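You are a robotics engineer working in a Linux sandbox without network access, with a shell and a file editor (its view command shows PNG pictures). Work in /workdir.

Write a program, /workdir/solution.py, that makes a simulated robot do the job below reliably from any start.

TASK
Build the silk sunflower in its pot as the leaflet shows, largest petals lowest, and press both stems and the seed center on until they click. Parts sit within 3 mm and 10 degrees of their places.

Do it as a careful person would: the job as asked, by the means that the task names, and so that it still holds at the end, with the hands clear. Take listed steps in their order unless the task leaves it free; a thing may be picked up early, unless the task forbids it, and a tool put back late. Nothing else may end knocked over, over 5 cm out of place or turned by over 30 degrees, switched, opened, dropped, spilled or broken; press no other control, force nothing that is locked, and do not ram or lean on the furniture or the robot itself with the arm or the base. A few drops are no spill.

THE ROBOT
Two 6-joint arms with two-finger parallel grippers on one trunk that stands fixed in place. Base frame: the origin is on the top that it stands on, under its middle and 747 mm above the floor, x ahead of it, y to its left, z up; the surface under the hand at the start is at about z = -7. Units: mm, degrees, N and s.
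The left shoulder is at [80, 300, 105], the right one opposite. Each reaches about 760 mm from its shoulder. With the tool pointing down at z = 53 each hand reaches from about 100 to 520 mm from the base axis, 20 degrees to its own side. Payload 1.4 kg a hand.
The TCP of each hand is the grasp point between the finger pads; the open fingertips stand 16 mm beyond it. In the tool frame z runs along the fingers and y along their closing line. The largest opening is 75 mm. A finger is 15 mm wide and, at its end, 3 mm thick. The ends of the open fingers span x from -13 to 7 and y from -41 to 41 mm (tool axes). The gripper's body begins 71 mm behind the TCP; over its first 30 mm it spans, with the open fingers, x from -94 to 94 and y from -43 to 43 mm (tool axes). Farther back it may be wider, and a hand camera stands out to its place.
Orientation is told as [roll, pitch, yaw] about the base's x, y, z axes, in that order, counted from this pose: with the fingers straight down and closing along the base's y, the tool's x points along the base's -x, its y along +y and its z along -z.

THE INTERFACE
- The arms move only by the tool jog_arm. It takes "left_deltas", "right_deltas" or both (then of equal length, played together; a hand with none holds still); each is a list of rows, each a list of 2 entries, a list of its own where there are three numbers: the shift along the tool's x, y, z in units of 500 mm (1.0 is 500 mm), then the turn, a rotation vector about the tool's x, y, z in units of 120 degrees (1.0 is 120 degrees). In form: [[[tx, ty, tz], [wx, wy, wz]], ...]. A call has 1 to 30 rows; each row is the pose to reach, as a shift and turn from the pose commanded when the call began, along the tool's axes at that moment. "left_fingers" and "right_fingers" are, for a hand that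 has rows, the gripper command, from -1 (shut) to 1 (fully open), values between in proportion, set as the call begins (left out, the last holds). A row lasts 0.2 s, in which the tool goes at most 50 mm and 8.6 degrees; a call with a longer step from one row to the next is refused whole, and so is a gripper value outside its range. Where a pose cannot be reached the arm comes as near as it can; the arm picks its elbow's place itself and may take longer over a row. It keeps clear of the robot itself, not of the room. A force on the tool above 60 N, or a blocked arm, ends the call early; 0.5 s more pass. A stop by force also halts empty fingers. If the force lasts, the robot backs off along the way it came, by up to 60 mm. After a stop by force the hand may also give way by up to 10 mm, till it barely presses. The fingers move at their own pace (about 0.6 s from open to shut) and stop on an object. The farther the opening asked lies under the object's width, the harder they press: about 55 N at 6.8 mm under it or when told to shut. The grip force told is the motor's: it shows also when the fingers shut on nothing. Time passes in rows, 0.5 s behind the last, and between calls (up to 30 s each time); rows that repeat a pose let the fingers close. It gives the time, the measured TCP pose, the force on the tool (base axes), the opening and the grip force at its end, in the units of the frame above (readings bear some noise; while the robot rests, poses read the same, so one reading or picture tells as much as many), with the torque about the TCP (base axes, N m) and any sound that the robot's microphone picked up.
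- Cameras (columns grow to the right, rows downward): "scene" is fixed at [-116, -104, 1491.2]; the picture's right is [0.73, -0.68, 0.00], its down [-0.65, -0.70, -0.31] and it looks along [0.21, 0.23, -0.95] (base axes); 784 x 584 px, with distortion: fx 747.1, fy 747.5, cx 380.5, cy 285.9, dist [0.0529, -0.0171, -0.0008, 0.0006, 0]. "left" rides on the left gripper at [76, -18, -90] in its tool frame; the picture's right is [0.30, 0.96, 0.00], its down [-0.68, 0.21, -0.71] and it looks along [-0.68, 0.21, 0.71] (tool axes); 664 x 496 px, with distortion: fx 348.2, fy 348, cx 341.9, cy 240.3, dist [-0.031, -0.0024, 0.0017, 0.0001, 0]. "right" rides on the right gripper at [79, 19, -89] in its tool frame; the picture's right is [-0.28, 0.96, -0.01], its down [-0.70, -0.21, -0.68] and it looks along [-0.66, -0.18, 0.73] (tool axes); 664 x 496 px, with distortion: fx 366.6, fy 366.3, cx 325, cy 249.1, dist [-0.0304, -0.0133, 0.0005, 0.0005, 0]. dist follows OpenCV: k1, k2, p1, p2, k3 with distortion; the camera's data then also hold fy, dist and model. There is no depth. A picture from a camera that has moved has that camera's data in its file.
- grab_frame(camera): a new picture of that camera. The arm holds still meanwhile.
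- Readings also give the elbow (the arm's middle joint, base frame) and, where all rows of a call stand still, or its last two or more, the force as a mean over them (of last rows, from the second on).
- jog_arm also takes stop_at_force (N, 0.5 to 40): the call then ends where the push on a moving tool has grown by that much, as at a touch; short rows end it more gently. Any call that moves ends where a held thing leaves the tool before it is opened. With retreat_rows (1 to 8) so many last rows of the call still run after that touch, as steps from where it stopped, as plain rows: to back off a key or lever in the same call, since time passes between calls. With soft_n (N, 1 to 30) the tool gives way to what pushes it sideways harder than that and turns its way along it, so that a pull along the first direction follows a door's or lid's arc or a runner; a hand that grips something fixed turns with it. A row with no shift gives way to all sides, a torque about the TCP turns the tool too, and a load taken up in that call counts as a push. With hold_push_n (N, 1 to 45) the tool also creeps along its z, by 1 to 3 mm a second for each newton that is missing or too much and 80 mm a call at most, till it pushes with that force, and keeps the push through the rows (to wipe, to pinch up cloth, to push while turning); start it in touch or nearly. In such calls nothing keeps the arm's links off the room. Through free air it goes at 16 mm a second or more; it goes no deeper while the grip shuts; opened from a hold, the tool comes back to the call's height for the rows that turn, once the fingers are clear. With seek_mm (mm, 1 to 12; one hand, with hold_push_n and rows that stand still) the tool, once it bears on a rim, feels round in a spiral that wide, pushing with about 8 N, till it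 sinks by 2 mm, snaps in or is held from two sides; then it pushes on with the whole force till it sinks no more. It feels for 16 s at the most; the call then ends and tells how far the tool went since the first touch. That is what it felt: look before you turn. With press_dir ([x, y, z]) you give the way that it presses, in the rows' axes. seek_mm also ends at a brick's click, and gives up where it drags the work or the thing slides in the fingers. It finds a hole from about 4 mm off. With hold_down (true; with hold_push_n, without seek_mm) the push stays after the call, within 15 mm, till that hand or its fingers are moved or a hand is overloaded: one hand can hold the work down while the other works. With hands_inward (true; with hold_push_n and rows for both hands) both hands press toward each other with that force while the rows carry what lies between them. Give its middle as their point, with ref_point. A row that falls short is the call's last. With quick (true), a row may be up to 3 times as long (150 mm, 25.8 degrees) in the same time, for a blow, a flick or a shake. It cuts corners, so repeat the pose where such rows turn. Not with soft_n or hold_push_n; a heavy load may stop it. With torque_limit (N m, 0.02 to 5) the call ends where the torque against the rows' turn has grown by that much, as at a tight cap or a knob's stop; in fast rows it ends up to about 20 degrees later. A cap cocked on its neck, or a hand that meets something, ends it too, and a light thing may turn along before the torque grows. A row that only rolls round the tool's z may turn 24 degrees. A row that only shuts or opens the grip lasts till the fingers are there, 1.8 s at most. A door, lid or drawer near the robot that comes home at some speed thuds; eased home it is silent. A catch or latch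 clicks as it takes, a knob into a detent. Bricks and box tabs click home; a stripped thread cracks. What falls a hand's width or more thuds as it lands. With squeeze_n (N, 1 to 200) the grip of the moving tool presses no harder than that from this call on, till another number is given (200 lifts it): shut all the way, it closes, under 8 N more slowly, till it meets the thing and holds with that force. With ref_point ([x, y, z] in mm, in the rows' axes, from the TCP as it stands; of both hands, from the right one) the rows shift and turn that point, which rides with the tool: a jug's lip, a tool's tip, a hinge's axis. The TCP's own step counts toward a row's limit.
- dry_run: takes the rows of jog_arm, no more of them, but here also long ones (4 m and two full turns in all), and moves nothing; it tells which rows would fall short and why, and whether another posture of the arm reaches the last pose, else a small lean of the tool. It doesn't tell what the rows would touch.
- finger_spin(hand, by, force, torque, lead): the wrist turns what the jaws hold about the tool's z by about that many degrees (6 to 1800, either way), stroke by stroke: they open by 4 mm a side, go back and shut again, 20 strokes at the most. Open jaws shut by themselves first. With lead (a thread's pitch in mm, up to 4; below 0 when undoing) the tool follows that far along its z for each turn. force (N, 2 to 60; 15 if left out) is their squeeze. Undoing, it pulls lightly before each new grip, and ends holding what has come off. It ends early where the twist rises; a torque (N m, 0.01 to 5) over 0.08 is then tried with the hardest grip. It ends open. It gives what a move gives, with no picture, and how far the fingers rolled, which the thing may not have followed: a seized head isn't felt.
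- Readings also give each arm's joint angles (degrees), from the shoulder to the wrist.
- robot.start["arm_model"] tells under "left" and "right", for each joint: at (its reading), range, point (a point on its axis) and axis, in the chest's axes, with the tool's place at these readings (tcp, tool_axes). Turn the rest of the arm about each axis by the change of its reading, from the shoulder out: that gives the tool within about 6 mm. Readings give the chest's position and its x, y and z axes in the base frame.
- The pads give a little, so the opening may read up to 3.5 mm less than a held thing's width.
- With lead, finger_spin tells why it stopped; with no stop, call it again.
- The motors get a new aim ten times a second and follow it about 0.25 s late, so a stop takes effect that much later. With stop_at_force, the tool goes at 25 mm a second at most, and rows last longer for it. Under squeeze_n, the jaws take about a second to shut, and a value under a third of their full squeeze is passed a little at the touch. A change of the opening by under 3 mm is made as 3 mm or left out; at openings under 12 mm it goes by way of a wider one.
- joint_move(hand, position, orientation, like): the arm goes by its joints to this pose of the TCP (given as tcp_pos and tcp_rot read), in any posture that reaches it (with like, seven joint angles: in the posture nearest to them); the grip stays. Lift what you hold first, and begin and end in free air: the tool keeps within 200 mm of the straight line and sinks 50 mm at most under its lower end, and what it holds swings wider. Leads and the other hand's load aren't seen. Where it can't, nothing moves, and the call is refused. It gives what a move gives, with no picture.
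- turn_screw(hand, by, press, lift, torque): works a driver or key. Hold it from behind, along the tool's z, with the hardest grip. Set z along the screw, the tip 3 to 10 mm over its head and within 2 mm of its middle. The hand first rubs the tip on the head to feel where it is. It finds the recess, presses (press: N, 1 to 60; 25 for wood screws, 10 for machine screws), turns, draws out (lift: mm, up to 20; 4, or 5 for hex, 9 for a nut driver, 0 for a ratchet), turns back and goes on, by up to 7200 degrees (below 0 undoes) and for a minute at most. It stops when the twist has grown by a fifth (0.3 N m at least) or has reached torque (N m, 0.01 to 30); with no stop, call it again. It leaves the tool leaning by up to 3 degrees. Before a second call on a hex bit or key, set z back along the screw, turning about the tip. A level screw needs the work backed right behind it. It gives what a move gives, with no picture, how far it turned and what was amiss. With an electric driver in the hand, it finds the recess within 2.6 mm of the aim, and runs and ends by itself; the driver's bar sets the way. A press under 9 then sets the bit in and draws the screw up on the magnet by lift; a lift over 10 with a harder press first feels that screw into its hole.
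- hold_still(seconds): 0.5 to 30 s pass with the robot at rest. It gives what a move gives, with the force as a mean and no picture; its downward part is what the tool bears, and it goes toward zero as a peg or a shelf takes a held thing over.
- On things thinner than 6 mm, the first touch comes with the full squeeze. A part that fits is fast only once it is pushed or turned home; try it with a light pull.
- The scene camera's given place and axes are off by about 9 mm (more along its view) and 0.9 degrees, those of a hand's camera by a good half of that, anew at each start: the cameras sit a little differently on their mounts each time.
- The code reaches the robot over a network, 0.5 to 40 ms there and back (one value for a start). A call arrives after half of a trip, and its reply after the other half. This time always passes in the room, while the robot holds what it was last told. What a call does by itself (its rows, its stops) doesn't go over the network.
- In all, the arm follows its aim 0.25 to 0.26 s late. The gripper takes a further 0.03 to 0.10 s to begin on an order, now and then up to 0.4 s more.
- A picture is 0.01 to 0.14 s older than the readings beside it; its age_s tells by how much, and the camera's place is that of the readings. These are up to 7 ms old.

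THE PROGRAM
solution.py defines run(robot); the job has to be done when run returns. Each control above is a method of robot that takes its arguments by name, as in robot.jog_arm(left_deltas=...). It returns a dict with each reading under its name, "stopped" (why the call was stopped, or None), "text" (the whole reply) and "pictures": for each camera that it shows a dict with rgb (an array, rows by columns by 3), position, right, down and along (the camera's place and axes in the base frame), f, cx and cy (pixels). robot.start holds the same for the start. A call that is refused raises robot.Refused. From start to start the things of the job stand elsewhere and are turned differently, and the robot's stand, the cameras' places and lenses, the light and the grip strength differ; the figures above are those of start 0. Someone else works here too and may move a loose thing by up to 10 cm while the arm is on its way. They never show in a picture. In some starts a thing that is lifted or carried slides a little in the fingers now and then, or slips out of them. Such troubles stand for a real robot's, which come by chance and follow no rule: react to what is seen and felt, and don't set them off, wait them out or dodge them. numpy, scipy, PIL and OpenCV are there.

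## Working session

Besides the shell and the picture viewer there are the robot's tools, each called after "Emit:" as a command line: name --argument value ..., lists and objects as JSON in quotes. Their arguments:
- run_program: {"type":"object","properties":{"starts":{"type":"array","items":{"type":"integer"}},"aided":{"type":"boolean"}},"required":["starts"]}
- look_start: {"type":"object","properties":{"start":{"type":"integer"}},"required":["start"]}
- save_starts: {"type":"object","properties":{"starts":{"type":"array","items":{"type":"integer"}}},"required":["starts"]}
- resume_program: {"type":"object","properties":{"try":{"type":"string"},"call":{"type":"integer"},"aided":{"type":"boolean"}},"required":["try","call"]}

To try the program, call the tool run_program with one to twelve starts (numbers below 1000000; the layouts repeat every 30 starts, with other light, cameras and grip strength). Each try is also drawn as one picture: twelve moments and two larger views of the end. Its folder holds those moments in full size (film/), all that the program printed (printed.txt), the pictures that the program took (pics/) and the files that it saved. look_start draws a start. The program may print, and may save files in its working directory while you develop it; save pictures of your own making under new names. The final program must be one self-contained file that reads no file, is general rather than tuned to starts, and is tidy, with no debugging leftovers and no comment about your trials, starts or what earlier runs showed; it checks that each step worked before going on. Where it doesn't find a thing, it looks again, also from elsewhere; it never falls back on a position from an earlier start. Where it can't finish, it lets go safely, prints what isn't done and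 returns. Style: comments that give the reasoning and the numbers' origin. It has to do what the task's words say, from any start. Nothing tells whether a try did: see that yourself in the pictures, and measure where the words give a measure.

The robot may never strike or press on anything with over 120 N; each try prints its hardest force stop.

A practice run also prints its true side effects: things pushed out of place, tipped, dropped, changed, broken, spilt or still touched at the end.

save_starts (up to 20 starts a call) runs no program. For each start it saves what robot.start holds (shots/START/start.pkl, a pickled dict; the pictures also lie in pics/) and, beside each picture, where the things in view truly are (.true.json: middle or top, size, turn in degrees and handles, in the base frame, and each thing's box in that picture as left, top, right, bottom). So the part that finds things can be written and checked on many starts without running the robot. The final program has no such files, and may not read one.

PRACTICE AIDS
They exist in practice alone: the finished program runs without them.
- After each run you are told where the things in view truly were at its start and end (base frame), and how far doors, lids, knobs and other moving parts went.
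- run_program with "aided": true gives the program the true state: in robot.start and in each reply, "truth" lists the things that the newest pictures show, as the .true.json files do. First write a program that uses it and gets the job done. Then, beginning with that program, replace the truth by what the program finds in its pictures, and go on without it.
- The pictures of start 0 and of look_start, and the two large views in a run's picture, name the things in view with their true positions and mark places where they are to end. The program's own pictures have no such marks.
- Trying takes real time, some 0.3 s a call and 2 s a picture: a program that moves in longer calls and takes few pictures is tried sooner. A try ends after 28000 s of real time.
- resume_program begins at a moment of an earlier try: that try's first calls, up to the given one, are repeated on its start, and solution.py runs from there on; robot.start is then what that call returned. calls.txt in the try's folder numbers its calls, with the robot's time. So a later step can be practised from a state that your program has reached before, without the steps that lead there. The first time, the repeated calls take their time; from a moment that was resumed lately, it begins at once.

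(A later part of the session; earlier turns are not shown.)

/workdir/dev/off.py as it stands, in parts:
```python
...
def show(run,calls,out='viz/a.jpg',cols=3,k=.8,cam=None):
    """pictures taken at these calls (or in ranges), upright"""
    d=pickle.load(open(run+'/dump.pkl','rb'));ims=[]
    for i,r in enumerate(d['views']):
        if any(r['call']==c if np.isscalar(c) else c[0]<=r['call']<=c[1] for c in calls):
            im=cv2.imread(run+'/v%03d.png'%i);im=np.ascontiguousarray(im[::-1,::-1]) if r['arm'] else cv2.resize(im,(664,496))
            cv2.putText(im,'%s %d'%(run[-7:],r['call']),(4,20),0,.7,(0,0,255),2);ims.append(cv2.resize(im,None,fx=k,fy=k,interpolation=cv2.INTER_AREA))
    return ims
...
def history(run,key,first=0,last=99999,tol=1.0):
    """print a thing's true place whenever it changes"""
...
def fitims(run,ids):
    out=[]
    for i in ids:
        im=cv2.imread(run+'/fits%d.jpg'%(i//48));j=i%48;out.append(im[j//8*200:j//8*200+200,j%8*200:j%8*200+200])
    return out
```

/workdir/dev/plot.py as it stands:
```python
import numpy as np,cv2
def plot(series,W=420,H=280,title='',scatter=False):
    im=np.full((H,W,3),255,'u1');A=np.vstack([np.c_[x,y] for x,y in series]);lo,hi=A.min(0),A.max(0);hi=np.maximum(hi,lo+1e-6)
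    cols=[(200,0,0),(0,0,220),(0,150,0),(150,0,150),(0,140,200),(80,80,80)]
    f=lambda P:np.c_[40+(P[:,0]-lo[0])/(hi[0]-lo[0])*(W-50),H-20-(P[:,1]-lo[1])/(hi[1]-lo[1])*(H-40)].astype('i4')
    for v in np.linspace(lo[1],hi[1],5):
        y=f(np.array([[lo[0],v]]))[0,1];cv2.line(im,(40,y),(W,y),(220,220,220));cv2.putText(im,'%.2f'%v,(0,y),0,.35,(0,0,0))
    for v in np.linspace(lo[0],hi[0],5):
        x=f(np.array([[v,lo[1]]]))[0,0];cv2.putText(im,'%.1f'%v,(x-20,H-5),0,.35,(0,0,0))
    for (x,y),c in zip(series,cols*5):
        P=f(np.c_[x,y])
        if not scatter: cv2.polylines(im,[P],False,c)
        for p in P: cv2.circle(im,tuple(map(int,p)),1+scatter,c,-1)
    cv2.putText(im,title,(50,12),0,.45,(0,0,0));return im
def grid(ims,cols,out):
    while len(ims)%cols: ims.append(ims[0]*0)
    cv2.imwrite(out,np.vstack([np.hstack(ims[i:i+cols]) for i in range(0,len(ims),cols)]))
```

```bash
cd /workdir && cat dev/src/80_pick.py dev/src/85_build.py
```

```text
# ---------------------------------------------------------------------------------------------
# Gripping. The closing line is always level. The arm reaches high or far only with its fingers
# leaning forward, and a part keeps that lean from the table to the flower.
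# ---------------------------------------------------------------------------------------------
LEANS, BEARINGS = np.arange(0.0, 51, 5), np.arange(0.0, 360, 10)
TIP_CORNER = np.array([5.9, 0.0, 15.5])  # the lowest corner of a leaning fingertip
SPARE_OPENING = 16.0
HARD_PRESS, MOST_PRESS = 43.0, 53.0  # N; push fits take up to 38, and the robot stops itself at 60


def grip_pose(thing, yaw, lean):
    """The tool pose that has the thing's axis on the pads, a little ahead of their lowest corner."""
    R = tool_axes(yaw, lean)
    corner = thing.on_axis(thing.kind.depth) - level(yaw) * (5.9 - np.asarray(lean)[..., None] / 12)
    return corner - R @ TIP_CORNER, R


def strongest_press(arm, q, spot):
    """The force straight down (N) at which the motors' aim would reach a joint stop."""
    offsets, motors = push_offsets(arm.side, q, spot, -UP) + 1e-9, arm.reading_for(q)
    return ((np.where(offsets > 0, RANGES[:, 1], RANGES[:, 0]) - motors) / offsets).min(-1)


def ease(arm, thing, rise, without, pressing=False):
    """For each lean and bearing, how well the arm holds the thing there and up to `rise` higher.

    From 0 to 8, by the room left to the joint stops and to things around; below 0 it cannot.
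    """
    leans, yaws = (a.ravel() for a in np.meshgrid(LEANS, BEARINGS + thing.facing, indexing="ij"))
    p, R = grip_pose(thing, yaws, leans)
    q, room = zip(*(arm.solve(p + z * UP, R) for z in (0, rise / 2, rise)))
    score = np.minimum(np.min(room, 0) - 2.5, 8.0)
    hand = hand_balls(thing.kind.width + SPARE_OPENING, arm.told_mount[0])
    for postures in q:
        open_ = np.flatnonzero(score > 0)
        if len(open_):
            score[open_] = np.minimum(score[open_], (arm.gaps(postures[open_], hand, without) - SAFE_GAP) * 2)
    # Upright fingers straight ahead of the arm are stiffest and best calibrated.
    score *= 1 - 0.3 * np.abs(wrap(yaws - arm.heading(thing.p))) / 180 - 0.3 * np.abs(leans - 15) / 35
    if pressing:
        spot = ((thing.p - p)[:, None] @ R)[:, 0]
        score *= np.clip(strongest_press(arm, q[0], spot) / HARD_PRESS, 0.2, 1) ** 3
    return score.reshape(len(LEANS), len(BEARINGS))


def lift_for(kind):
    """How far the hand comes and goes straight: past a stem's tip, or till the petals hang free."""
    return max(35.0, kind.depth + 14, 0 if kind in STEMS else 4 - kind.hanging[:, 3].min())


def table_ease(arm, thing, gone=()):
    return ease(arm, thing, lift_for(thing.kind), [thing, *gone])


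class Grip:
    """The best way for an arm to take a thing, given its ease here and where the thing is to go."""

    def __init__(self, arm, thing, here, there):
        self.arm, self.thing = arm, thing
        if thing.kind.grips is None:
            both = np.minimum(here, there.max(1, keepdims=True))
        else:
            both = np.where(np.isin(BEARINGS, np.mod(thing.kind.grips, 360)), np.minimum(here, there), -1.0)
        row, column = np.unravel_index((both + 0.01 * here * (both > 0)).argmax(), both.shape)
        self.score, self.lean, self.yaw = both[row, column], LEANS[row], BEARINGS[column] + thing.facing


def best(grips):
    return max(grips, key=lambda grip: grip.score)


def confirm(arm, thing):
    """A last look: someone may have moved the thing while the hand was on its way."""
    fit = fit_model(thing.model.above(-thing.shown), [arm.look()], thing.p, thing.R, thing.scale,
                    [0.8, 0.8, 0.3, 0.2, 0.2, 0, 0], 3.5)
    if fit.share < 0.42 or norm(fit.p - thing.p) > 3.0:
        raise Missing(thing)
    thing.p = fit.p


def holds(arm, thing):
    """Whether the opening fits the thing; the pads give by up to 3.5 mm."""
    return -4.5 < arm.width - thing.kind.width * thing.scale < 2.5


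def take(grip, rise):
    """Come straight down from `rise` above a thing and shut the fingers on it."""
    arm, thing, kind = grip.arm, grip.thing, grip.thing.kind
    opening = kind.width * thing.scale + SPARE_OPENING
    p, R = grip_pose(thing, grip.yaw, grip.lean)
    spot = R.T @ (thing.p - p)
    arm.approach(p + rise * UP, R, opening + SPARE_OPENING)
    if thing in arm.rig.loose:
        confirm(arm, thing)
    arm.line(p + 14 * UP, R, opening=opening)
    arm.centre(spot, thing.p + 12 * UP, 0.8)
    if not arm.creep(spot, thing.p, 3.0) and arm.point(spot)[2] > thing.p[2] + 2.5:
        raise Missing(thing)
    arm.fingers(0.0, 200.0 if kind in (*STEMS, SEED) else 30.0)
    if not holds(arm, thing):
        arm.fingers(opening)
        raise Missing(thing)
    p, R = arm.pose
    arm.held = held = thing.moved(-R.T @ p, R.T)
    held.p[1] -= held.on_axis(kind.depth)[1]  # the pads have centred it


def pick(grip):
    arm, thing, kind = grip.arm, grip.thing, grip.thing.kind
    take(grip, lift_for(kind))
    arm.rig.loose.remove(thing)
    arm.source = thing
    if kind in STEMS:  # out of its 29 mm hole, without dragging the block
        arm.creep(arm.held.on_axis(kind.length), thing.on_axis(kind.length) + 32 * thing.R[:, 2], 4.0, 0.5)
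    arm.withdraw()
    check_hold(arm)


def check_hold(arm):
    """See how the part sits in the fingers; True if it has turned there.

    One picture cannot tell a shift along its line of sight, so that is left as it was.
    """
    held, view = arm.held, arm.look()
    p, R = view.tool
    part = held.moved(p, R)
    pivot = part.on_axis(part.kind.depth - 3)
    ray = unit(pivot - view.place)
    side = unit(np.cross(ray, part.R[:, 2]))

    def fit_from(tip, turning, search):
        tipped = turn(tip * R[:, 1])
        return fit_model(part.model, [view], pivot + tipped @ (part.p - pivot), tipped @ part.R, part.scale,
                         [0.2, 3.0, 3.0, turning, turning, 0, 0.01], search, 0.0,
                         (pivot, np.stack([ray, side, np.cross(side, ray)], 1)))

    firm, free = fit_from(0, 0.4, 4.0), fit_from(0, 5.0, 4.0)
    if free.share < 0.7:
        free = max([free] + [fit_from(tip, 5.0, 12.0) for tip in (0, 8, -8, 18, -18)], key=lambda fit: fit.hits * fit.share)
    # Fits of a part that sits still scatter by up to 3 degrees.
    turned = free.hits > firm.hits * (1.0 if angle_between(free.R[:, 2], part.R[:, 2]) > 3.5 else 1.3)
    fit = free if turned else firm
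    if not holds(arm, held) or fit.share < 0.4:
        raise Missing(held)
    if turned or norm(fit.p - part.p) > 2.5:
        print("The %s has slid in the fingers." % held.kind.name)
    held.p, held.R = R.T @ (fit.p - p), R.T @ fit.R
    return turned


def placing_pose(arm, target, easy):
    """The tool pose that has the held part upright at the target, from the table of ease there."""
    held = arm.held
    lean = np.degrees(np.arctan2(-held.R[0, 2], -held.R[2, 2]))
    yaw = target.facing - bearing_of(tool_axes(0.0, lean) @ held.R[:, 0])
    if held.kind.grips is None:
        yaw = target.facing + BEARINGS[easy[np.abs(LEANS - lean).argmin()].argmax()]
    R = tool_axes(yaw, lean)
    R = swing(R @ held.R[:, 2], UP) @ R
    return target.p - R @ held.p, R


def let_go(arm):
    """Open the fingers and draw the hand straight up; gives the part as it was left."""
    arm.relax()
    thing = arm.held.moved(*arm.pose)
    arm.fingers(thing.kind.width * thing.scale + SPARE_OPENING)
    arm.held = None
    arm.withdraw()
    return thing


def put_down(arm, place):
    p, R = placing_pose(arm, place, table_ease(arm, place))
    over = 38.0 if place.kind in STEMS else 12.0
    arm.approach(p + lift_for(place.kind) * UP, R)
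    arm.line(p + over * UP, R)
    arm.centre(arm.held.p, place.p + over * UP, 0.8)
    arm.creep(arm.held.p, place.p - 0.5 * UP, 3.0)
    arm.rig.loose.append(on_its_petals(place) if place.kind in RINGS else place)
    let_go(arm)


def free_places(rig, thing, count):
    """Places for a part with room round them, among points that are known to be on the table."""
    solids, places = rig.solids(without=[thing]), []
    for _ in range(1500):
        point = rig.rng.dirichlet(np.ones(3)) @ rig.rng.choice(rig.places, 3)
        place = Thing(thing.kind, at_height(point, rig.table + thing.kind.tall * rig.scale),
                      turn([0, 0, rig.rng.uniform(0, 360)]), rig.scale)
        if (norm(point - rig.flower[0].middle) > 160 and len(places) < count
                and all(distance_to(solids, at_height(post.place, post.low + 5)) > post.radius + 16 for post in place.solids())):
            places.append(place)
    return places


def set_aside(rig, thing, onward):
    """Move a part to a place from which an arm can take it on; `onward` is each arm's ease at its goal."""
    here, choices = {arm: table_ease(arm, thing) for arm in rig.arms}, []
    for place in free_places(rig, thing, 40):
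        there = {arm: table_ease(arm, place, [thing]) for arm in rig.arms}
        first = best(Grip(arm, thing, here[arm], there[arm]) for arm in rig.arms)
        second = best(Grip(arm, place, there[arm], onward[arm]) for arm in rig.arms)
        if min(first.score, second.score) > 0:
            choices.append((first.score * second.score, first.arm, place))
    if not choices:
        raise Trouble("no way to take the %s" % thing.kind.name)
    _, arm, place = max(choices, key=lambda choice: choice[0])
    print("Setting the %s down elsewhere, for a better grip." % thing.kind.name)
    fetch(rig.use(arm), thing, table_ease(arm, place, [thing]))
    put_down(arm, place)


def fetch(arm, thing, there):
    measure(arm, thing)
    grip = Grip(arm, thing, table_ease(arm, thing), there)
    if grip.score <= 0:
        raise Trouble("the %s arm has no grip on the %s" % (arm.name, thing.kind.name))
    note(thing.kind.name, arm.name, "score %.1f lean %d yaw %.0f" % (grip.score, grip.lean, grip.yaw))
    pick(grip)


# ---------------------------------------------------------------------------------------------
# Building
# ---------------------------------------------------------------------------------------------
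# How deep the parts that click go over their pegs, or the lower stem into the pot; and how far
# the stems' shoulders, on which the loose parts stack, lie under their tips.
CLICK_DEPTH = {LOWER: 28.3, UPPER: 14.0, SEED: 13.7}
SHOULDER = {LOWER: 61.0, UPPER: 53.4}
# The chamfers catch 1.5 mm. The hand's camera is least sure along its line of sight, so the
# tries (mm ahead and across) reach farthest that way.
ASIDES = [(0, 0), (1.5, 0), (-1.5, 0), (0, 1.5), (0, -1.5), (3, 0), (-3, 0),
          (2, 2), (-2, -2), (2, -2), (-2, 2), (4.5, 0), (-4.5, 0), (0, 3), (0, -3)]


def peg_of(flower):
    """What the next part goes onto."""
    return [thing for thing in flower if thing.kind in (POT, *STEMS)][-1]


def seat_of(rig):
    """The next part as it should sit."""
    kind, peg, below = ORDER[len(rig.flower)], peg_of(rig.flower), rig.flower[-1]
    bottom = peg.on_axis(CLICK_DEPTH[kind]) if kind in CLICK_DEPTH else peg.on_axis(SHOULDER[peg.kind])
    if kind not in CLICK_DEPTH and below is not peg:
        bottom = peg.on_axis((peg.p[2] - below.p[2]) / rig.scale)
    facing = rig.facing + (LEAF_TURNS[below.kind is LEAF] if kind is LEAF else 0.0)
    return Thing(kind, bottom + kind.length * rig.scale * UP, turn([0, 0, facing]), rig.scale, lifted=True)


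def rise_for(rig, seat):
    """How far over its seat a part, or the hand that has left it, is clear of the flower."""
    kind = seat.kind
    clear = max(kind.length + 20, 8 - kind.hanging[:, 3].min()) * rig.scale
    return max(peg_of(rig.flower).p[2] + clear - seat.p[2], kind.depth + 12)


def seat_ease(arm, seat):
    stems = [part for part in arm.rig.flower if part.kind in STEMS]
    return ease(arm, seat, rise_for(arm.rig, seat), stems + arm.rig.unchecked, seat.kind in CLICK_DEPTH)


def next_grip(rig):
    """The best grip that takes the next part straight to its seat, and each arm's ease at the seat."""
    seat = seat_of(rig)
    there = {arm: seat_ease(arm, seat) for arm in rig.arms}
    return best(Grip(arm, thing, table_ease(arm, thing), there[arm])
                for arm in rig.arms for thing in rig.waiting(seat.kind)), there


def rehearse(rig, facing):
    """Go through the rest of the job in thought, with the bow facing this way.

    Gives how well it goes, and the parts over which the flower would grow before their turn.
    """
    loose, flower, rig.facing = rig.loose, rig.flower, facing
    total, trapped = 0.0, []
    for kind in ORDER[len(flower):]:
        (grip, there), seat = next_grip(rig), seat_of(rig)
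        if grip.score > 0:
            total += min(grip.score, 3.0)
        else:
            movable = kind not in STEMS and best(Grip(arm, seat, there[arm], there[arm]) for arm in rig.arms).score > 0
            total -= 2.0 if movable else 30.0
            if movable and kind is not BOW and norm(grip.thing.middle - flower[0].middle) < 220:
                trapped.append((grip.thing, there))
        rig.loose = [thing for thing in rig.loose if thing is not grip.thing]
        balls = seat.balls()
        total += min((distance_to(rig.solids(without=rig.flower), balls[:, :3]) - balls[:, 3]).min() - 20, 0) / 2
        rig.flower = rig.flower + [seat]
    rig.loose, rig.flower = loose, flower
    return total, facing, trapped


def plan_facing(rig):
    """Pot and stem are round, so the flower may face any way: take the one that suits the arms."""
    _, rig.facing, trapped = max(rehearse(rig, facing) for facing in np.arange(0.0, 360, 20))
    for thing, there in trapped:
        set_aside(rig, thing, there)
    rig.planned = True


def enter(arm, mouth, asides):
    """Bring the held part's lower end 5 mm past a peg's tip, a step on it, or the mouth of a hole.

    If it stands on the rim, it is lifted and tried a little to the side; rubbing round under a
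    push would drag the pot. Gives the point at which it went in.
    """
    for ahead, across in asides:
        end, closing = arm.held.on_axis(arm.held.kind.length), bearing_of(arm.pose[1][:, 1])
        aim = mouth + ahead * level(closing - 90) + across * level(closing)
        if arm.point(end)[2] > mouth[2] + 2 and norm((arm.point(end) - aim)[:2]) > 0.45:
            arm.centre(end, aim + 4 * UP)
        if arm.creep(end, aim - 5 * UP, 1.5):
            note("   entered", (ahead, across), (arm.point(end) - mouth).round(1), arm.rig.robot.n)
            return aim
        print("   blocked", (ahead, across), (arm.point(end) - mouth).round(1), arm.rig.robot.n)
        arm.relax()
        arm.creep(end, aim + 4 * UP, 3.0)
        if check_hold(arm):
            break
    raise Trouble("the %s does not go on" % arm.held.kind.name)


def slide_down(arm, seat):
    """Slide the held part down its peg; gives how far over its seat it has stopped."""
    end, goal = arm.held.on_axis(seat.kind.length), seat.on_axis(seat.kind.length)
    if arm.point(end)[2] > goal[2] + 7:
        arm.creep(end, goal + 6 * UP, 4.0, 0.8)
    if arm.point(end)[2] > goal[2]:
        arm.creep(end, goal - 0.3 * UP, 2.0, 0.8)
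    note("   down", (arm.point(end) - goal).round(1), arm.force, "clicks", arm.rig.clicks, arm.rig.robot.n)
    return arm.point(end)[2] - goal[2]


def press(arm):
    """Push the held part straight down, harder and harder, until it clicks."""
    end = arm.held.on_axis(arm.held.kind.length)
    for push in np.arange(4.0, MOST_PRESS, 3.0):
        if arm.rig.clicks or arm.force[2] > MOST_PRESS:
            break
        aim = arm.reading + push_offsets(arm.side, arm.q, end, -push * UP)
        arm.drive([np.clip(aim, RANGES[:, 0] + 0.3, RANGES[:, 1] - 0.3)], 0.5)
        note("   press", push, arm.force.round(1), arm.rig.clicks)


def threaded(arm, peg):
    """Whether the hand's camera shows the peg standing out of the held part."""
    part = arm.held.moved(*arm.pose)
    out = (peg.p[2] - part.p[2]) / peg.scale
    return out > 6 and fit_model(peg.model.above(3 - out), [arm.look()], at_height(part.p, peg.p[2]), np.eye(3),
                                 peg.scale, [2.0, 2.0, 2.0, 2.0, 2.0, 0, 0], 5.0).share > 0.35


def mount(arm):
    """Put the held part on the flower."""
    rig, kind, peg = arm.rig, arm.held.kind, peg_of(arm.rig.flower)
    rig.unchecked = []
    measure(arm, peg)
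    seat = seat_of(rig)
    for _ in range(3):
        p, R = placing_pose(arm, seat, seat_ease(arm, seat))
        arm.approach(p + rise_for(rig, seat) * UP, R)
        if not check_hold(arm):
            break
    rig.clicks, rig.unchecked = 0, [seat, seat.moved(peg.p - seat.on_axis(kind.length), np.eye(3))]
    arm.creep(arm.held.on_axis(kind.length), peg.p + 5 * UP, 4.0)
    entry = enter(arm, peg.p, ASIDES)
    if kind in (BOW, LEAF):  # the collars pass the thin tip easily, and then meet the thick shaft
        entry = enter(arm, entry + peg.on_axis(13.6) - peg.p, ASIDES[:7])
    seat.p = seat.p + at_height(entry - peg.p, 0.0)
    short = slide_down(arm, seat)
    if rig.jams < 2 and not rig.clicks and (short > 6 if kind in CLICK_DEPTH else not threaded(arm, peg)):
        rig.jams += 1
        arm.relax()
        arm.creep(arm.held.on_axis(kind.length), at_height(entry, peg.p[2] + 4), 3.0, 0.8)
        raise Trouble("the %s did not slide onto its peg" % kind.name)
    if kind in CLICK_DEPTH:
        press(arm)
    rig.unchecked.append(let_go(arm))


def as_it_sits(arm):
    """Measure the newest part; None if it is not on the flower."""
    rig, peg = arm.rig, peg_of(arm.rig.flower)
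    seat, left = rig.unchecked[0], rig.unchecked[-1]
    part = Thing(seat.kind, seat.p, seat.R, seat.scale, lifted=True)
    if part.kind in CLICK_DEPTH:
        for part.p in (seat.p, left.p):
            with suppress(Missing):
                measure(arm, part)
                return part
        return seat if rig.clicks else None
    if left.p[2] < seat.p[2] + 7:
        peg.shown = (peg.p[2] - seat.p[2]) / rig.scale - 2
    views = measure(arm, peg)
    fits = [fit_model(part.model, views, at_height(seat_of(rig).p, z), seat.R, seat.scale, [0.5, 0.5, 1.5, 4.0, 4.0, 0, 0], 1.0)
            for z in np.arange(seat.p[2], max(left.p[2], seat.p[2]) + 5, 2.0)]
    fit = max(fits, key=lambda fit: sum(fit.shares))
    if np.mean(fit.shares) < 0.36:
        return None
    part.p, part.R = fit.p, fit.R
    if part.kind.marks is not None:
        part.R = part.R @ turn([0, 0, facing_in(part, views, 180.0 if part.kind is BOW else 120.0)])
    return part


def set_right(grip, seat):
    """Take the part on the flower again, straighten and turn it, and push it home."""
    arm, part = grip.arm, grip.thing
    take(grip, rise_for(arm.rig, part))
    R0 = arm.pose[1]
    turning = turn_of(swing(part.R[:, 2], UP) if part.kind.marks is None else seat.R @ part.R.T)
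    for share in np.linspace(0, 1, int(norm(turning) / 8) + 2):
        R = turn(share * turning) @ R0
        arm.line(part.p + UP - R @ arm.held.p, R, 0.2)
    slide_down(arm, seat)
    if part.kind in CLICK_DEPTH:
        press(arm)
    arm.rig.unchecked = [seat, let_go(arm)]


def inspect(arm):
    """See how the newest part sits. If all is well it joins the flower; else it is set right."""
    rig = arm.rig
    part = as_it_sits(arm)
    seat = seat_of(rig)
    kind = seat.kind
    if part is None:
        rig.unchecked = []
        rig.fallen.add(kind)
        raise Trouble("the %s is not on the flower" % kind.name)
    high = part.p[2] - seat.p[2]
    askew = 0.0 if kind.marks is None else abs(wrap(part.facing - seat.facing))
    note("%s: %.1f mm high, %.0f degrees askew, leans %.0f" % (kind.name, high, askew, angle_between(part.R[:, 2], UP)), rig.robot.n)
    # The task allows 3 mm and 10 degrees. A leaf's own weight tips it by half of the latter; the
    # leaves follow the bow; and the springy petals under a ring are pressed flat by the seed center.
    if kind in CLICK_DEPTH:
        fault = "" if rig.clicks else "has not clicked"
    elif high > (5.5 if kind in RINGS else 2.8):
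        fault = "sits %.0f mm too high" % high
    else:
        fault = "is turned by %.0f degrees" % askew if askew > (15 if kind is BOW else 4.5) else ""
    if fault and rig.corrections < 4:
        print("The %s %s." % (kind.name, fault))
        rig.corrections += 1
        rig.unchecked = [seat, part]
        own, other = (Grip(each, part, seat_ease(each, part), seat_ease(each, seat)) for each in (arm, rig.other(arm)))
        if own.score > np.clip(other.score, 0.0, 2.0):
            set_right(own, seat)
            return
        if other.score > 0:
            rig.use(other.arm)  # it has to measure the part with its own camera first
            return
    if fault and (kind is not BOW or high > 2.8):
        rig.faults.append("the %s %s" % (kind.name, fault))
    print("The %s is on." % kind.name)
    if kind is BOW:
        rig.facing, seat.R = part.facing, turn([0, 0, part.facing])
    peg = peg_of(rig.flower)
    peg.shown = (peg.p[2] - max(part.p[2], seat.p[2])) / rig.scale - 1
    rig.flower.append(seat)
    rig.unchecked, rig.jams, rig.corrections = [], 0, 0


def recover(rig, trouble):
    """Bring what is known up to date after a step went wrong."""
    print("Trouble:", trouble, rig.robot.n)
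    for arm in rig.arms:
        if arm.held is not None:
            arm.fingers(0.0)
            if not holds(arm, arm.held):
                kind = arm.held.kind
                print("The %s has slipped out of the fingers." % kind.name)
                rig.hints = [arm.source, Thing(kind, at_height(arm.pose[0], rig.table), np.eye(3), rig.scale)]
                rig.fallen.add(kind)
                if kind in STEMS and not rig.unchecked:
                    rig.loose.append(arm.source)  # it may be back in its hole
                arm.held = None
                arm.fingers(kind.width + SPARE_OPENING)
            elif isinstance(trouble, Missing) and trouble.thing is arm.held:
                rig.unchecked = []
                put_down(arm, arm.source)
    if isinstance(trouble, Missing) and trouble.thing in rig.loose:
        thing = trouble.thing
        gone = (*STEMS, BLOCK) if thing.kind in (*STEMS, BLOCK) else ()
        rig.hints = [other for other in rig.loose if other is thing or other.kind in gone]
        rig.loose = [other for other in rig.loose if other not in rig.hints]
    elif isinstance(trouble, Missing) and trouble.thing in rig.flower:
        trouble.thing.doubt = 0.0 if trouble.thing.doubt else 110.0  # things get moved by up to 10 cm


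def advance(rig):
    """Do the next thing that the job needs."""
    holder = [arm for arm in rig.arms if arm.held is not None]
    if holder and peg_of(rig.flower).doubt:
        measure(rig.use(rig.other(holder[0])), peg_of(rig.flower))
    elif holder:
        mount(rig.use(holder[0]))
    elif rig.unchecked:
        inspect(rig.working)
    else:
        take_stock(rig)
        if ORDER[len(rig.flower)] is BOW and not rig.planned:
            plan_facing(rig)
        grip, there = next_grip(rig)
        if grip.score > 0:
            fetch(rig.use(grip.arm), grip.thing, there[grip.arm])
        else:
            set_aside(rig, grip.thing, there)


def build(rig):
    first_look(rig)
    for done in range(1, len(ORDER)):
        trouble = None
        for _ in range(20):
            try:
                if trouble is not None:
                    recover(rig, trouble)
                trouble = None
                advance(rig)
            except Lost:
                raise
            except Trouble as new:
                trouble = new
            if len(rig.flower) > done:
                break
        else:
            raise Lost("the %s cannot be put on" % ORDER[done].name)


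def finish(rig):
    """Set down what is still held, and draw both hands back."""
    for arm in sorted(rig.arms, key=lambda arm: arm is not rig.working):
        for _ in range(3):
            with suppress(Trouble):
                if arm.held is not None:
                    put_down(rig.use(arm), arm.source)
        for _ in range(3):
            with suppress(Trouble):
                rig.retire(arm)


def run(robot):
    rig = Rig(robot)
    try:
        build(rig)
    except Trouble as trouble:
        print("Giving up: %s." % trouble)
    finish(rig)
    undone = rig.faults + ["the %s is not on" % kind.name for kind in ORDER[max(len(rig.flower), 1):]]
    print("Not done: %s." % "; ".join(undone) if undone else "The sunflower is built; all three clicks were heard.")
```

```bash
cd /workdir && cat dev/e9.py dev/devkit.py dev/off.py dev/ed.py dev/build.sh
```

```text
_run,_Rig,_advance,_first=run,Rig,advance,first_look
RESUME=None
def run(robot):
    np.set_printoptions(suppress=True,precision=2,linewidth=200)
    robot=Tap(robot);hook(robot);G=globals();snaps={}
    if RESUME:
        rig=thaw(pickle.load(open('/workdir/runs/%s/snaps.pkl'%RESUME[0],'rb'))[RESUME[1]],robot);robot.n=RESUME[1];robot.log+=[('x',{},{},'')]*robot.n;G['first_look']=lambda rig:None
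        robot.log[0]=pickle.load(open('/workdir/runs/%s/dump.pkl'%RESUME[0],'rb'))['log'][0]
    else: rig=_Rig(robot)
    def adv(rig):
        if len(rig.flower)<len(ORDER): snaps[robot.n]=freeze(rig);note('@%d'%robot.n);_advance(rig)
    G['Rig']=lambda robot:rig;G['advance']=adv
    try: _run(robot);verdict(robot)
    except Exception: traceback.print_exc(limit=-3)
    finally: dump(robot,rig);pickle.dump(snaps,open('snaps.pkl','wb'))
import pickle, json, time, os, traceback
DEBUG = {}
import builtins
def note(*a):
    with open('notes.txt','a') as f: builtins.print(*a,file=f)
class Tap:
    """records every call"""
    def __init__(s, robot): s.r=robot; s.start=robot.start; s.Refused=robot.Refused; s.n=0; s.tag=''; s.log=[('start',{},robot.start,'')]; s.truth={}
    def __getattr__(s, name):
        f=getattr(s.r,name)
        def call(**kw):
            rep=f(**kw); s.n+=1; s.log.append((name,kw,{k:v for k,v in rep.items() if k!='pictures'},s.tag))
            extra=[l for l in rep['text'].split('\n') if name=='jog_arm' and not l.startswith(('t:','left_','right_','chest','left joints','right joints'))]
            if extra: (note if extra==['heard: snap'] else print)('   [%d]'%s.n,extra)
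            return rep
        return call
KK={'planter':'POT','lower':'LOWER','upper':'UPPER','bow':'BOW','silk leaf':'LEAF','calyx':'CALYX','large':'LARGE','middle':'MIDDLE','small':'SMALL','seed':'SEED'}
def truth_refind(rig,th,shift):
    for a in rig.arms: rig.use(a)
    T=rig.robot.grab_frame(camera='scene')['truth'];k=th.kind;s=rig.scale;c=[]
    for t in T:
        if any(n in t['name'] and globals()[v] is k for n,v in KK.items()):
            R=turn([0,0,t['yaw']]);c.append((at_height(t['centre'],th.p[2])-(40*s*R[:,0] if k is LEAF else -15.5*s*R[:,1] if k is BOW else 0)+shift*[1,1,0],R))
    th.p,th.R=min(c,key=lambda x:norm(x[0]-th.p))
def truth_things(rig):
    T=rig.robot.start['truth']; pot=[t for t in T if 'planter' in t['name']][0];rig.table=pot['foot_top_z'][0]+2;s=pot['size'][0]/100
    K={'planter':POT,'lower':LOWER,'upper':UPPER,'bow':BOW,'silk leaf':LEAF,'calyx':CALYX,'large':LARGE,'middle':MIDDLE,'small':SMALL,'seed':SEED}
    for t in T:
        c=np.array(t['centre']);sz=np.array(t['size']);R=turn([0,0,t['yaw']])
        if t['name']=='leaflet':
            rig.fixed['leaflet']=Box(c-R[:,1]*32,R@turn([-27,0,0]),[sz[0]/2+15,20,sz[2]*.57]);rig.fixed['back']=Box(c+R[:,1]*32,R@turn([27,0,0]),[sz[0]/2+15,20,sz[2]*.57])
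        elif t['name']=='stem block': rig.loose.append(Thing(BLOCK,at_height(c,rig.table+34*s),R,s))
        for n,k in K.items():
            if n in t['name']:
                p=at_height(c,rig.table+k.tall*s)-(40*s*R[:,0] if k is LEAF else -15.5*s*R[:,1] if k is BOW else 0)
                (rig.flower if k is POT else rig.loose).append(Thing(k,p,R,s))
def overlay(v,model,f,half=None,k=3,size=240,centre=None):
    R=f.R*f.scale;c=v.pixels(f.p if centre is None else centre);half=half or size/k/2;k=size/half/2
    M=np.array([[-k,0,size/2+k*c[0]],[0,-k,size/2+k*c[1]]]) if v.arm else np.array([[k,0,size/2-k*c[0]],[0,k,size/2-k*c[1]]])
    im=cv2.warpAffine(np.ascontiguousarray(v.rgb[...,::-1]),M,(size,size),flags=cv2.INTER_CUBIC);im=(255*(im/255.)**.8).astype('u1')
    for e in model.edges(np.linalg.solve(R,v.place-f.p)):
        if not len(e.points): continue
        e=e.keep(v.shows(f.p+e.points@R.T))
        if not len(e.points): continue
        px,n=e.drawn(v,f.p,R);w,s=nearest_edges(v,px,n,e.tint,2.)
        for a,g in zip(px,s):
            a=M@np.r_[a,1];cv2.circle(im,(int(a[0]*16),int(a[1]*16)),10,(255,255,255) if g>.25 else (255,0,255),-1,shift=4)
    cv2.putText(im,' '.join('%.2f'%s for s in f.shares),(2,12),0,.4,(0,0,255))
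    return im
def hook(robot):
    """log fits and views"""
    G=globals();G['print']=lambda *a:(str(a[0]).endswith(' is on.') or builtins.print(*a),note(*a));fm=G['fit_model'];DEBUG.update(ims=[],views=[],fits=[])
    def fit(model,views,p,R,scale,spread,*a,**k):
        f=fm(model,views,p,R,scale,spread,*a,**k);v=views[-1];low=max(model.lowest,model.profile[-1,1]);big=max(model.profile[:,0].max()*1.5,-low*.65,20)
        im=overlay(v,model,f,half=big*v.zoom(f.p),centre=f.p+f.R[:,2]*low/2,size=200);cv2.putText(im,'%d:%d'%(len(DEBUG['ims']),robot.n),(2,196),0,.4,(0,0,255));DEBUG['ims'].append(im)
        DEBUG['fits'].append((robot.n,[x.index for x in views],p,R,scale,spread,a,k,model.profile,model.lowest))
        note('      fit#%d [%d]'%(len(DEBUG['ims'])-1,robot.n),'shares',np.round(f.shares,2),'moved',(f.p-p).round(2),'turn',turn_of(R.T@f.R).round(1),'scale %.3f'%f.scale);return f
    G['fit_model']=fit;init=View.__init__
    def vinit(s,picture,arm=None):
        init(s,picture,arm);s.index=len(DEBUG['views']);cv2.imwrite('v%03d.png'%s.index,s.rgb[...,::-1]);DEBUG['views'].append(dict(picture={k:v for k,v in picture.items() if k!='rgb'},arm=arm and arm.name,play=arm and s.play,width=arm and s.width,call=robot.n,tag=robot.tag))
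    View.__init__=vinit;sp=G['spot']
    def spot2(view,*a):
        L=sp(view,*a)
        note('   spot v%d %s'%(view.index,view.arm.name[0] if view.arm else 'S'),' '.join('%s(%.0f,%.0f)%.2f/%.1f'%(t.thing.kind.name[:5],*t.thing.p[:2],t.score,t.whole) for t in L));return L
    G['spot']=spot2
def dump(robot,rig):
    pickle.dump(dict(log=robot.log,views=DEBUG['views'],fits=DEBUG['fits'],cal=[(a.offset,a.tilt,a.sag,a.mount) for a in rig.arms],specks=DEBUG.get('specks')),open('dump.pkl','wb'))
    ims=DEBUG['ims']
    for k in range(0,len(ims),48):
        x=ims[k:k+48];x+=[x[0]*0]*(-len(x)%8);cv2.imwrite('fits%d.jpg'%(k//48),np.vstack([np.hstack(x[i:i+8]) for i in range(0,len(x),8)]))
import io
def _named():
    return {n:v for n,v in globals().items() if isinstance(v,(Kind,type)) or callable(v) and getattr(v,'__globals__',None) is globals()}
def freeze(rig):
    ids={id(v):n for n,v in _named().items() if n not in('Rig','_Rig')};ids[id(rig.robot)]='@robot';ids[id(rig)]='@rig';f=io.BytesIO()
    class P(pickle.Pickler):
        def persistent_id(s,o): return ids.get(id(o))
    P(f).dump(rig.__dict__);return f.getvalue()
def thaw(data,robot):
    C=globals().get('_Rig',Rig);rig=C.__new__(C);N=dict(_named(),**{'@robot':robot,'@rig':rig})
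    class U(pickle.Unpickler):
        def persistent_load(s,n): return N[n]
    rig.__dict__=U(io.BytesIO(data)).load();return rig
def verdict(robot):
    """compact summary of the true end state (aided only)"""
    if 'truth' not in robot.start: return
    T=robot.grab_frame(camera='scene')['truth'];pot=[t for t in T if 'planter' in t['name']][0];s=pot['size'][0]/100;c=np.array(pot['centre']);bow=[t['yaw'] for t in T if 'bow' in t['name']]+[0]
    builtins.print('TRUE',' '.join('%s %.0f/%.0f/%s%s'%([v for n,v in KK.items() if n in t['name']][0][:3],(t['centre'][2]-c[2])/s,norm((t['centre']-c)[:2]),t['tilt'],'/%.0f'%wrap(t['yaw']-bow[0]) if 'silk' in t['name'] else '') for t in T if any(n in t['name'] for n in KK) and t is not pot),'cpu %.0f'%time.process_time())
"""offline helpers: load the sources and replay a log"""
import glob,sys,os,types
sys.path.insert(0,'/workdir/dev')
for f in ['/workdir/dev/devkit.py']+sorted(glob.glob('/workdir/dev/src/[1-8]*.py')): exec(compile(open(f).read(),f,'exec'))
from plot import plot,grid
np.set_printoptions(suppress=True,precision=2,linewidth=220)
def replay(run):
    log=pickle.load(open(run+'/log.pkl','rb'))
    rig=Rig(types.SimpleNamespace(start=log[0][2])); views=[]
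    for k,(name,kw,rep,tag) in enumerate(log):
        if name=='grab_frame':
            c=kw['camera'];v=View(rep['pictures'][c],None if c=='scene' else rig.arms[list(SIDES).index(c)]);v.tag=tag;v.call=k;v.truth=rep.get('truth');views.append(v)
            if c!='scene': v.fused=v.arm.reading.copy()
        elif 'left_tcp_pos' in rep:
            rig.note(rep)
            for a in rig.arms:
                if a.name+'_deltas' in kw:
                    p0,R0=a.command;poses=[(p0+R0@np.array(t)*500,R0@turn(np.array(w)*120)) for t,w in kw[a.name+'_deltas']]
                    J=inverse(a.side,*map(np.array,zip(*poses)))
                    for q in J: a.play=np.where(np.abs(J[-1]-q)>1.5,PLAY*np.sign(q-J[-1]),a.play)
                    p,R=poses[-1];p1,R1=forward(a.side,a.reading);a.command=p+.1*(p1-p),turn(.1*turn_of(R1@R.T))@R
    return rig,views,log

def cached(run):
    """replayed and calibrated old-format run"""
    f=run+'/cal.pkl';rig,V,log=replay(run)
    if os.path.exists(f): st=pickle.load(open(f,'rb'))
    else:
        pts=calibrate(rig.arms,[v for v in V if v.tag=='cal']);print(run,np.median(DEBUG['err']).round(3),DEBUG['x'][:,12:].ravel())
        st=[(a.offset,a.tilt,a.sag,a.mount) for a in rig.arms],pts;pickle.dump(st,open(f,'wb'))
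    for a,x in zip(rig.arms,st[0]): a.offset,a.tilt,a.sag,a.mount=x
    for v in V:
        if v.arm: v.relocate()
    rig.specks=st[1]
    return rig,V,log[0][2]['truth']
RUNS=[os.path.dirname(f) for f in sorted(glob.glob('/workdir/runs/01[01]*/ba.pkl'))]

def load(run):
    d=pickle.load(open(run+'/dump.pkl','rb'));rig=Rig(types.SimpleNamespace(start=d['log'][0][2]));V=[]
    for a,x in zip(rig.arms,d['cal']): a.offset,a.tilt,a.sag,a.mount=x
    for r in d['views']:
        a=r['arm'] and rig.arms[list(SIDES).index(r['arm'])]
        if a: a.play,a.width=r['play'],r['width']
        v=View(dict(r['picture'],rgb=cv2.imread(run+'/v%03d.png'%len(V))[...,::-1]),a);v.index=len(V);v.tag,v.call=r['tag'],r['call'];V.append(v)
    return rig,V,d

def track(run,first,last,spot=(0,0,10),step=1):
    """print the tool's way between two calls"""
    rig,V,d=load(run)
    for a in rig.arms: a.play=np.zeros(6)
    for k,(name,kw,rep,tag) in enumerate(d['log']):
        if 'left_tcp_pos' not in rep or k==0: continue
        rig.note(rep)
        for a in rig.arms:
            if a.name+'_deltas' in kw:
                p0,R0=a.command;t,w=kw[a.name+'_deltas'][-1];a.command=p0+R0@np.array(t)*500,R0@turn(np.array(w)*120)
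                if len(kw[a.name+'_deltas'])>8:
                    (p,R),(p1,R1)=a.command,forward(a.side,a.reading);a.command=p+.1*(p1-p),turn(.1*turn_of(R1@R.T))@R
                if first<=k<=last and k%step==0: print(k,a.name[0],a.point(np.array(spot,float)).round(1),'lag',a.lag.round(1),'F',a.force,'w',a.width)

def show(run,calls,out='viz/a.jpg',cols=3,k=.8,cam=None):
    """pictures taken at these calls (or in ranges), upright"""
    d=pickle.load(open(run+'/dump.pkl','rb'));ims=[]
    for i,r in enumerate(d['views']):
        if any(r['call']==c if np.isscalar(c) else c[0]<=r['call']<=c[1] for c in calls):
            im=cv2.imread(run+'/v%03d.png'%i);im=np.ascontiguousarray(im[::-1,::-1]) if r['arm'] else cv2.resize(im,(664,496))
            cv2.putText(im,'%s %d'%(run[-7:],r['call']),(4,20),0,.7,(0,0,255),2);ims.append(cv2.resize(im,None,fx=k,fy=k,interpolation=cv2.INTER_AREA))
    return ims
def sheet(ims,cols=3,out='viz/a.jpg'):
    ims=list(ims)+[ims[0]*0]*(-len(ims)%cols);cv2.imwrite(out,np.vstack([np.hstack(ims[i:i+cols]) for i in range(0,len(ims),cols)]))

def truths(run):
    d=pickle.load(open(run+'/dump.pkl','rb'))
    return [(k,rep['truth']) for k,(name,kw,rep,tag) in enumerate(d['log']) if rep.get('truth')]
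def history(run,key,first=0,last=99999,tol=1.0):
    """print a thing's true place whenever it changes"""
    old={}
    for k,T in truths(run):
        for t in T:
            if key in t['name'] and first<=k<=last:
                x=np.r_[t['centre'],t['yaw']];n=t.get('id',t['name'])
                if all(np.abs(x-o).max()>tol for o in old.get(n,[])[-2:]): print(k,t['name'][:14],t['centre'],t['size'],t['yaw'],t.get('foot_top_z'));old.setdefault(n,[]).append(x)

def held_history(run,tol=1.6):
    """true place of whatever is between the fingers, in the tool frame (as read), when it changes"""
    rig,V,d=load(run);old=None
    for k,(name,kw,rep,tag) in enumerate(d['log']):
        if 'left_tcp_pos' not in rep or k==0 or not rep.get('truth'): continue
        rig.note(rep)
        for a in rig.arms:
            if rep[a.name+'_grasp_force']>8 and a.width>3:
                p,R=a.pose;t=min(rep['truth'],key=lambda t:norm(t['centre']-p)*(1 if old and t['name']==old[0] else 3));x=(t['centre']-p)@R
                yield k,t,x,R,a.width,rep[a.name+'_grasp_force'];old=(t['name'],x)
def fitims(run,ids):
    out=[]
    for i in ids:
        im=cv2.imread(run+'/fits%d.jpg'%(i//48));j=i%48;out.append(im[j//8*200:j//8*200+200,j%8*200:j%8*200+200])
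    return out
import glob
def sub(f,a,b,n=1):
    f=f if '/' in f else glob.glob('/workdir/dev/src/%s*'%f)[0]
    s=open(f).read();assert a in s,(f,a);open(f,'w').write(s.replace(a,b,n))
def cut(f,a,b,new):
    """replace from a up to (not including) b; b None = to the end"""
    f=f if '/' in f else glob.glob('/workdir/dev/src/%s*'%f)[0]
    s=open(f).read();i=s.index(a);j=len(s) if b is None else s.index(b,i+1);open(f,'w').write(s[:i]+new+s[j:])
#!/bin/bash
cd /workdir; cat dev/devkit.py dev/src/[1-8]*.py $1 > solution.py
```

```bash
cd /workdir && ls runs/025_start3 | grep -v '^v[0-9]' && grep -n -B32 -A6 "not on the flower" runs/025_start3/notes.txt | cut -c1-200
```

```text
calls.txt
dump.pkl
film
film.png
fits0.jpg
fits1.jpg
fits2.jpg
notes.txt
pics
printed.txt
snaps.pkl
solution.py
139-@401
140-      fit#90 [403] shares [0.71] moved [3.37 0.96 0.22] turn [-0.7  0.4  0. ] scale 0.982
141-      fit#91 [405] shares [0.72 0.79] moved [ 2.13 -0.78 -2.3 ] turn [-1.   0.2  0. ] scale 0.982
142-      fit#92 [405] shares [0.64 0.62] moved [0.1  0.53 0.75] turn [-1.8  3.   0. ] scale 0.982
143-      fit#93 [405] shares [0.64 0.62] moved [ 0.01  0.49 -1.02] turn [-1.7  3.1  0. ] scale 0.982
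144-      fit#94 [405] shares [0.61 0.68] moved [-0.15  0.47 -2.7 ] turn [-0.8  3.4  0. ] scale 0.982
145-      fit#95 [405] shares [0.34 0.56] moved [ 0.56  0.02 -2.49] turn [ 1.3 -0.8  0. ] scale 0.982
146-leaf: 1.3 mm high, 1 degrees askew, leans 4 405
147-The leaf is on.
148-@405
149-      fit#96 [407] shares [0.93] moved [-2.62 -0.36 -2.29] turn [ 0.  -0.4  0. ] scale 0.982
150-      fit#97 [409] shares [0.93 0.94] moved [-0.12  0.66  0.62] turn [ 0.  -0.5  0. ] scale 0.982
151-leaf right score 6.3 lean 20 yaw 42
152-      fit#98 [411] shares [0.94] moved [-0.18  0.28 -0.06] turn [ 0. -0.  0.] scale 0.982
153-      fit#99 [423] shares [0.97] moved [ 0.06 -0.19 -0.13] turn [-0.1  0.1  0. ] scale 0.979
154-      fit#100 [423] shares [0.97] moved [ 0.09 -0.15 -0.14] turn [-0.3  0.5  0. ] scale 0.979
155-@423
156-      fit#101 [425] shares [0.88] moved [-1.6   2.04  1.1 ] turn [-0.3 -0.4  0. ] scale 0.982
157-      fit#102 [427] shares [0.9 0.9] moved [-0.24 -1.72  0.84] turn [ 0.  -0.4  0. ] scale 0.982
158-      fit#103 [429] shares [0.95] moved [ 0.03 -0.01  0.03] turn [-0.  0.  0.] scale 0.979
159-      fit#104 [429] shares [0.94] moved [ 0.03 -0.    0.03] turn [-0.1  0.   0. ] scale 0.979
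160-   entered (0, 0) [-0.4  0.  -5.3] 448
161-   entered (0, 0) [ 0.6  0.  -5.1] 462
162-   down [1.4 0.8 0.1] [1.8 1.4 3.8] clicks 0 470
163-      fit#105 [471] shares [0.65] moved [ 0.81 -0.41  2.2 ] turn [-0.4 -0.   0. ] scale 0.982
164-@474
165-      fit#106 [476] shares [0.54] moved [-6.76  6.81 -3.98] turn [ 0.6  0.1 -0. ] scale 0.982
166-      fit#107 [478] shares [0.33 0.24] moved [ 0.64  0.19 -1.86] turn [ 0.5  0.1 -0. ] scale 0.982
167-      fit#108 [480] shares [0.54 0.51] moved [-2.91 -0.17  2.16] turn [ 0.3  0.5 -0. ] scale 0.982
168-      fit#109 [480] shares [0.21 0.17] moved [-0.31  0.3  -0.24] turn [2.1 1.1 0. ] scale 0.982
169-      fit#110 [480] shares [0.2  0.18] moved [0.37 0.38 0.85] turn [ 1.7  0.7 -0. ] scale 0.982
170-      fit#111 [480] shares [0.2 0.2] moved [ 0.26  0.35 -0.74] turn [ 2.1  0.1 -0. ] scale 0.982
171:Trouble: the leaf is not on the flower 480
172-@480
173-   spot v104 S large(291,164)1.00/1.0 small(159,474)0.99/1.0 middl(476,461)0.96/1.0 seed (189,-1)0.73/1.0
174-   spot v105 r 
175-   spot v106 S large(291,164)1.00/1.0 small(159,474)0.99/1.0 calyx(269,-46)0.99/1.0 middl(476,461)0.96/1.0 seed (189,-1)0.95/1.0 leaf(239,-166)0.80/0.4
176-   spot v107 l calyx(254,-301)0.93/0.8 leaf(316,-81)0.71/0.6
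177-   spot v108 r 
```

```bash
cd /workdir && cat > /tmp/a.py <<'E'
exec(open('/workdir/dev/off.py').read())
run='runs/025_start3'
a=[cv2.resize(i,(300,300)) for i in fitims(run,[101,105,106,107,108])]
b=[cv2.resize(i,(500,373)) for i in show(run,[476,478,480],k=1)]
cv2.imwrite('viz/a.jpg',np.vstack([np.hstack(a),np.hstack(b)]))
history(run,'planter');history(run,'lower')
E
python3 /tmp/a.py
```

```text
0 weighted cream [201.0, -193.0, 26.0] [98.0, 98.0, 66.0] -14.0 [-7.0, 59.0]
185 weighted cream [199.0, -195.0, 27.0] [98.0, 98.0, 66.0] -14.0 [-7.0, 61.0]
375 weighted cream [202.0, -195.0, 26.0] [98.0, 98.0, 66.0] -14.0 [-7.0, 59.0]
0 long lower ste [382.0, -102.0, 46.0] [17.0, 17.0, 94.0] 100.0 [-1.0, 93.0]
125 long lower ste [381.0, -103.0, 49.0] [17.0, 17.0, 94.0] 100.0 [2.0, 96.0]
126 long lower ste [381.0, -103.0, 52.0] [17.0, 17.0, 94.0] 100.0 [5.0, 99.0]
127 long lower ste [382.0, -102.0, 57.0] [17.0, 17.0, 94.0] 100.0 [10.0, 104.0]
128 long lower ste [383.0, -102.0, 61.0] [17.0, 17.0, 94.0] 100.0 [14.0, 108.0]
129 long lower ste [382.0, -102.0, 63.0] [17.0, 17.0, 94.0] 100.0 [16.0, 110.0]
130 long lower ste [382.0, -102.0, 65.0] [17.0, 17.0, 94.0] 100.0 [18.0, 112.0]
131 long lower ste [382.0, -102.0, 69.0] [17.0, 17.0, 94.0] 100.0 [22.0, 116.0]
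132 long lower ste [383.0, -102.0, 72.0] [17.0, 17.0, 94.0] 100.0 [25.0, 120.0]
133 long lower ste [383.0, -102.0, 76.0] [17.0, 17.0, 94.0] 100.0 [29.0, 123.0]
135 long lower ste [383.0, -102.0, 78.0] [17.0, 17.0, 94.0] 100.0 [31.0, 125.0]
136 long lower ste [383.0, -102.0, 111.0] [17.0, 17.0, 94.0] 100.0 [63.0, 158.0]
138 long lower ste [239.0, -121.0, 66.0] [17.0, 17.0, 94.0] 63.0 [21.0, 111.0]
140 long lower ste [178.0, -191.0, 135.0] [17.0, 17.0, 94.0] 111.0 [87.0, 182.0]
142 long lower ste [198.0, -193.0, 146.0] [17.0, 17.0, 94.0] 71.0 [99.0, 193.0]
145 long lower ste [200.0, -192.0, 143.0] [17.0, 17.0, 94.0] 71.0 [96.0, 190.0]
146 long lower ste [201.0, -194.0, 138.0] [17.0, 17.0, 94.0] 70.0 [91.0, 185.0]
147 long lower ste [201.0, -194.0, 134.0] [17.0, 17.0, 94.0] 70.0 [87.0, 181.0]
148 long lower ste [202.0, -196.0, 129.0] [17.0, 17.0, 94.0] 70.0 [82.0, 177.0]
149 long lower ste [202.0, -196.0, 126.0] [17.0, 17.0, 94.0] 70.0 [79.0, 173.0]
150 long lower ste [201.0, -195.0, 122.0] [17.0, 17.0, 94.0] 70.0 [74.0, 169.0]
151 long lower ste [201.0, -193.0, 118.0] [17.0, 17.0, 94.0] 70.0 [71.0, 166.0]
152 long lower ste [200.0, -194.0, 114.0] [17.0, 17.0, 94.0] 70.0 [67.0, 161.0]
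155 long lower ste [200.0, -193.0, 112.0] [17.0, 17.0, 94.0] 71.0 [65.0, 159.0]
159 long lower ste [202.0, -195.0, 111.0] [17.0, 17.0, 94.0] 70.0 [64.0, 158.0]
165 long lower ste [199.0, -194.0, 110.0] [17.0, 17.0, 94.0] 70.0 [63.0, 157.0]
166 long lower ste [199.0, -194.0, 108.0] [17.0, 17.0, 94.0] 70.0 [61.0, 155.0]
168 long lower ste [199.0, -194.0, 106.0] [17.0, 17.0, 94.0] 71.0 [59.0, 153.0]
170 long lower ste [200.0, -194.0, 103.0] [17.0, 17.0, 94.0] 71.0 [56.0, 150.0]
172 long lower ste [200.0, -194.0, 98.0] [17.0, 17.0, 94.0] 71.0 [51.0, 145.0]
173 long lower ste [200.0, -194.0, 94.0] [17.0, 17.0, 94.0] 71.0 [47.0, 141.0]
174 long lower ste [200.0, -194.0, 90.0] [17.0, 17.0, 94.0] 71.0 [43.0, 137.0]
175 long lower ste [200.0, -194.0, 87.0] [17.0, 17.0, 94.0] 71.0 [40.0, 135.0]
178 long lower ste [200.0, -194.0, 85.0] [17.0, 17.0, 94.0] 71.0 [38.0, 132.0]
179 long lower ste [200.0, -195.0, 83.0] [17.0, 17.0, 94.0] 71.0 [36.0, 130.0]
180 long lower ste [200.0, -195.0, 81.0] [17.0, 17.0, 94.0] 71.0 [34.0, 128.0]
183 long lower ste [199.0, -195.0, 79.0] [17.0, 17.0, 94.0] 71.0 [32.0, 126.0]
374 long lower ste [201.0, -194.0, 78.0] [17.0, 17.0, 94.0] 71.0 [31.0, 125.0]
395 long lower ste [203.0, -194.0, 78.0] [17.0, 17.0, 94.0] 70.0 [31.0, 125.0]
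```

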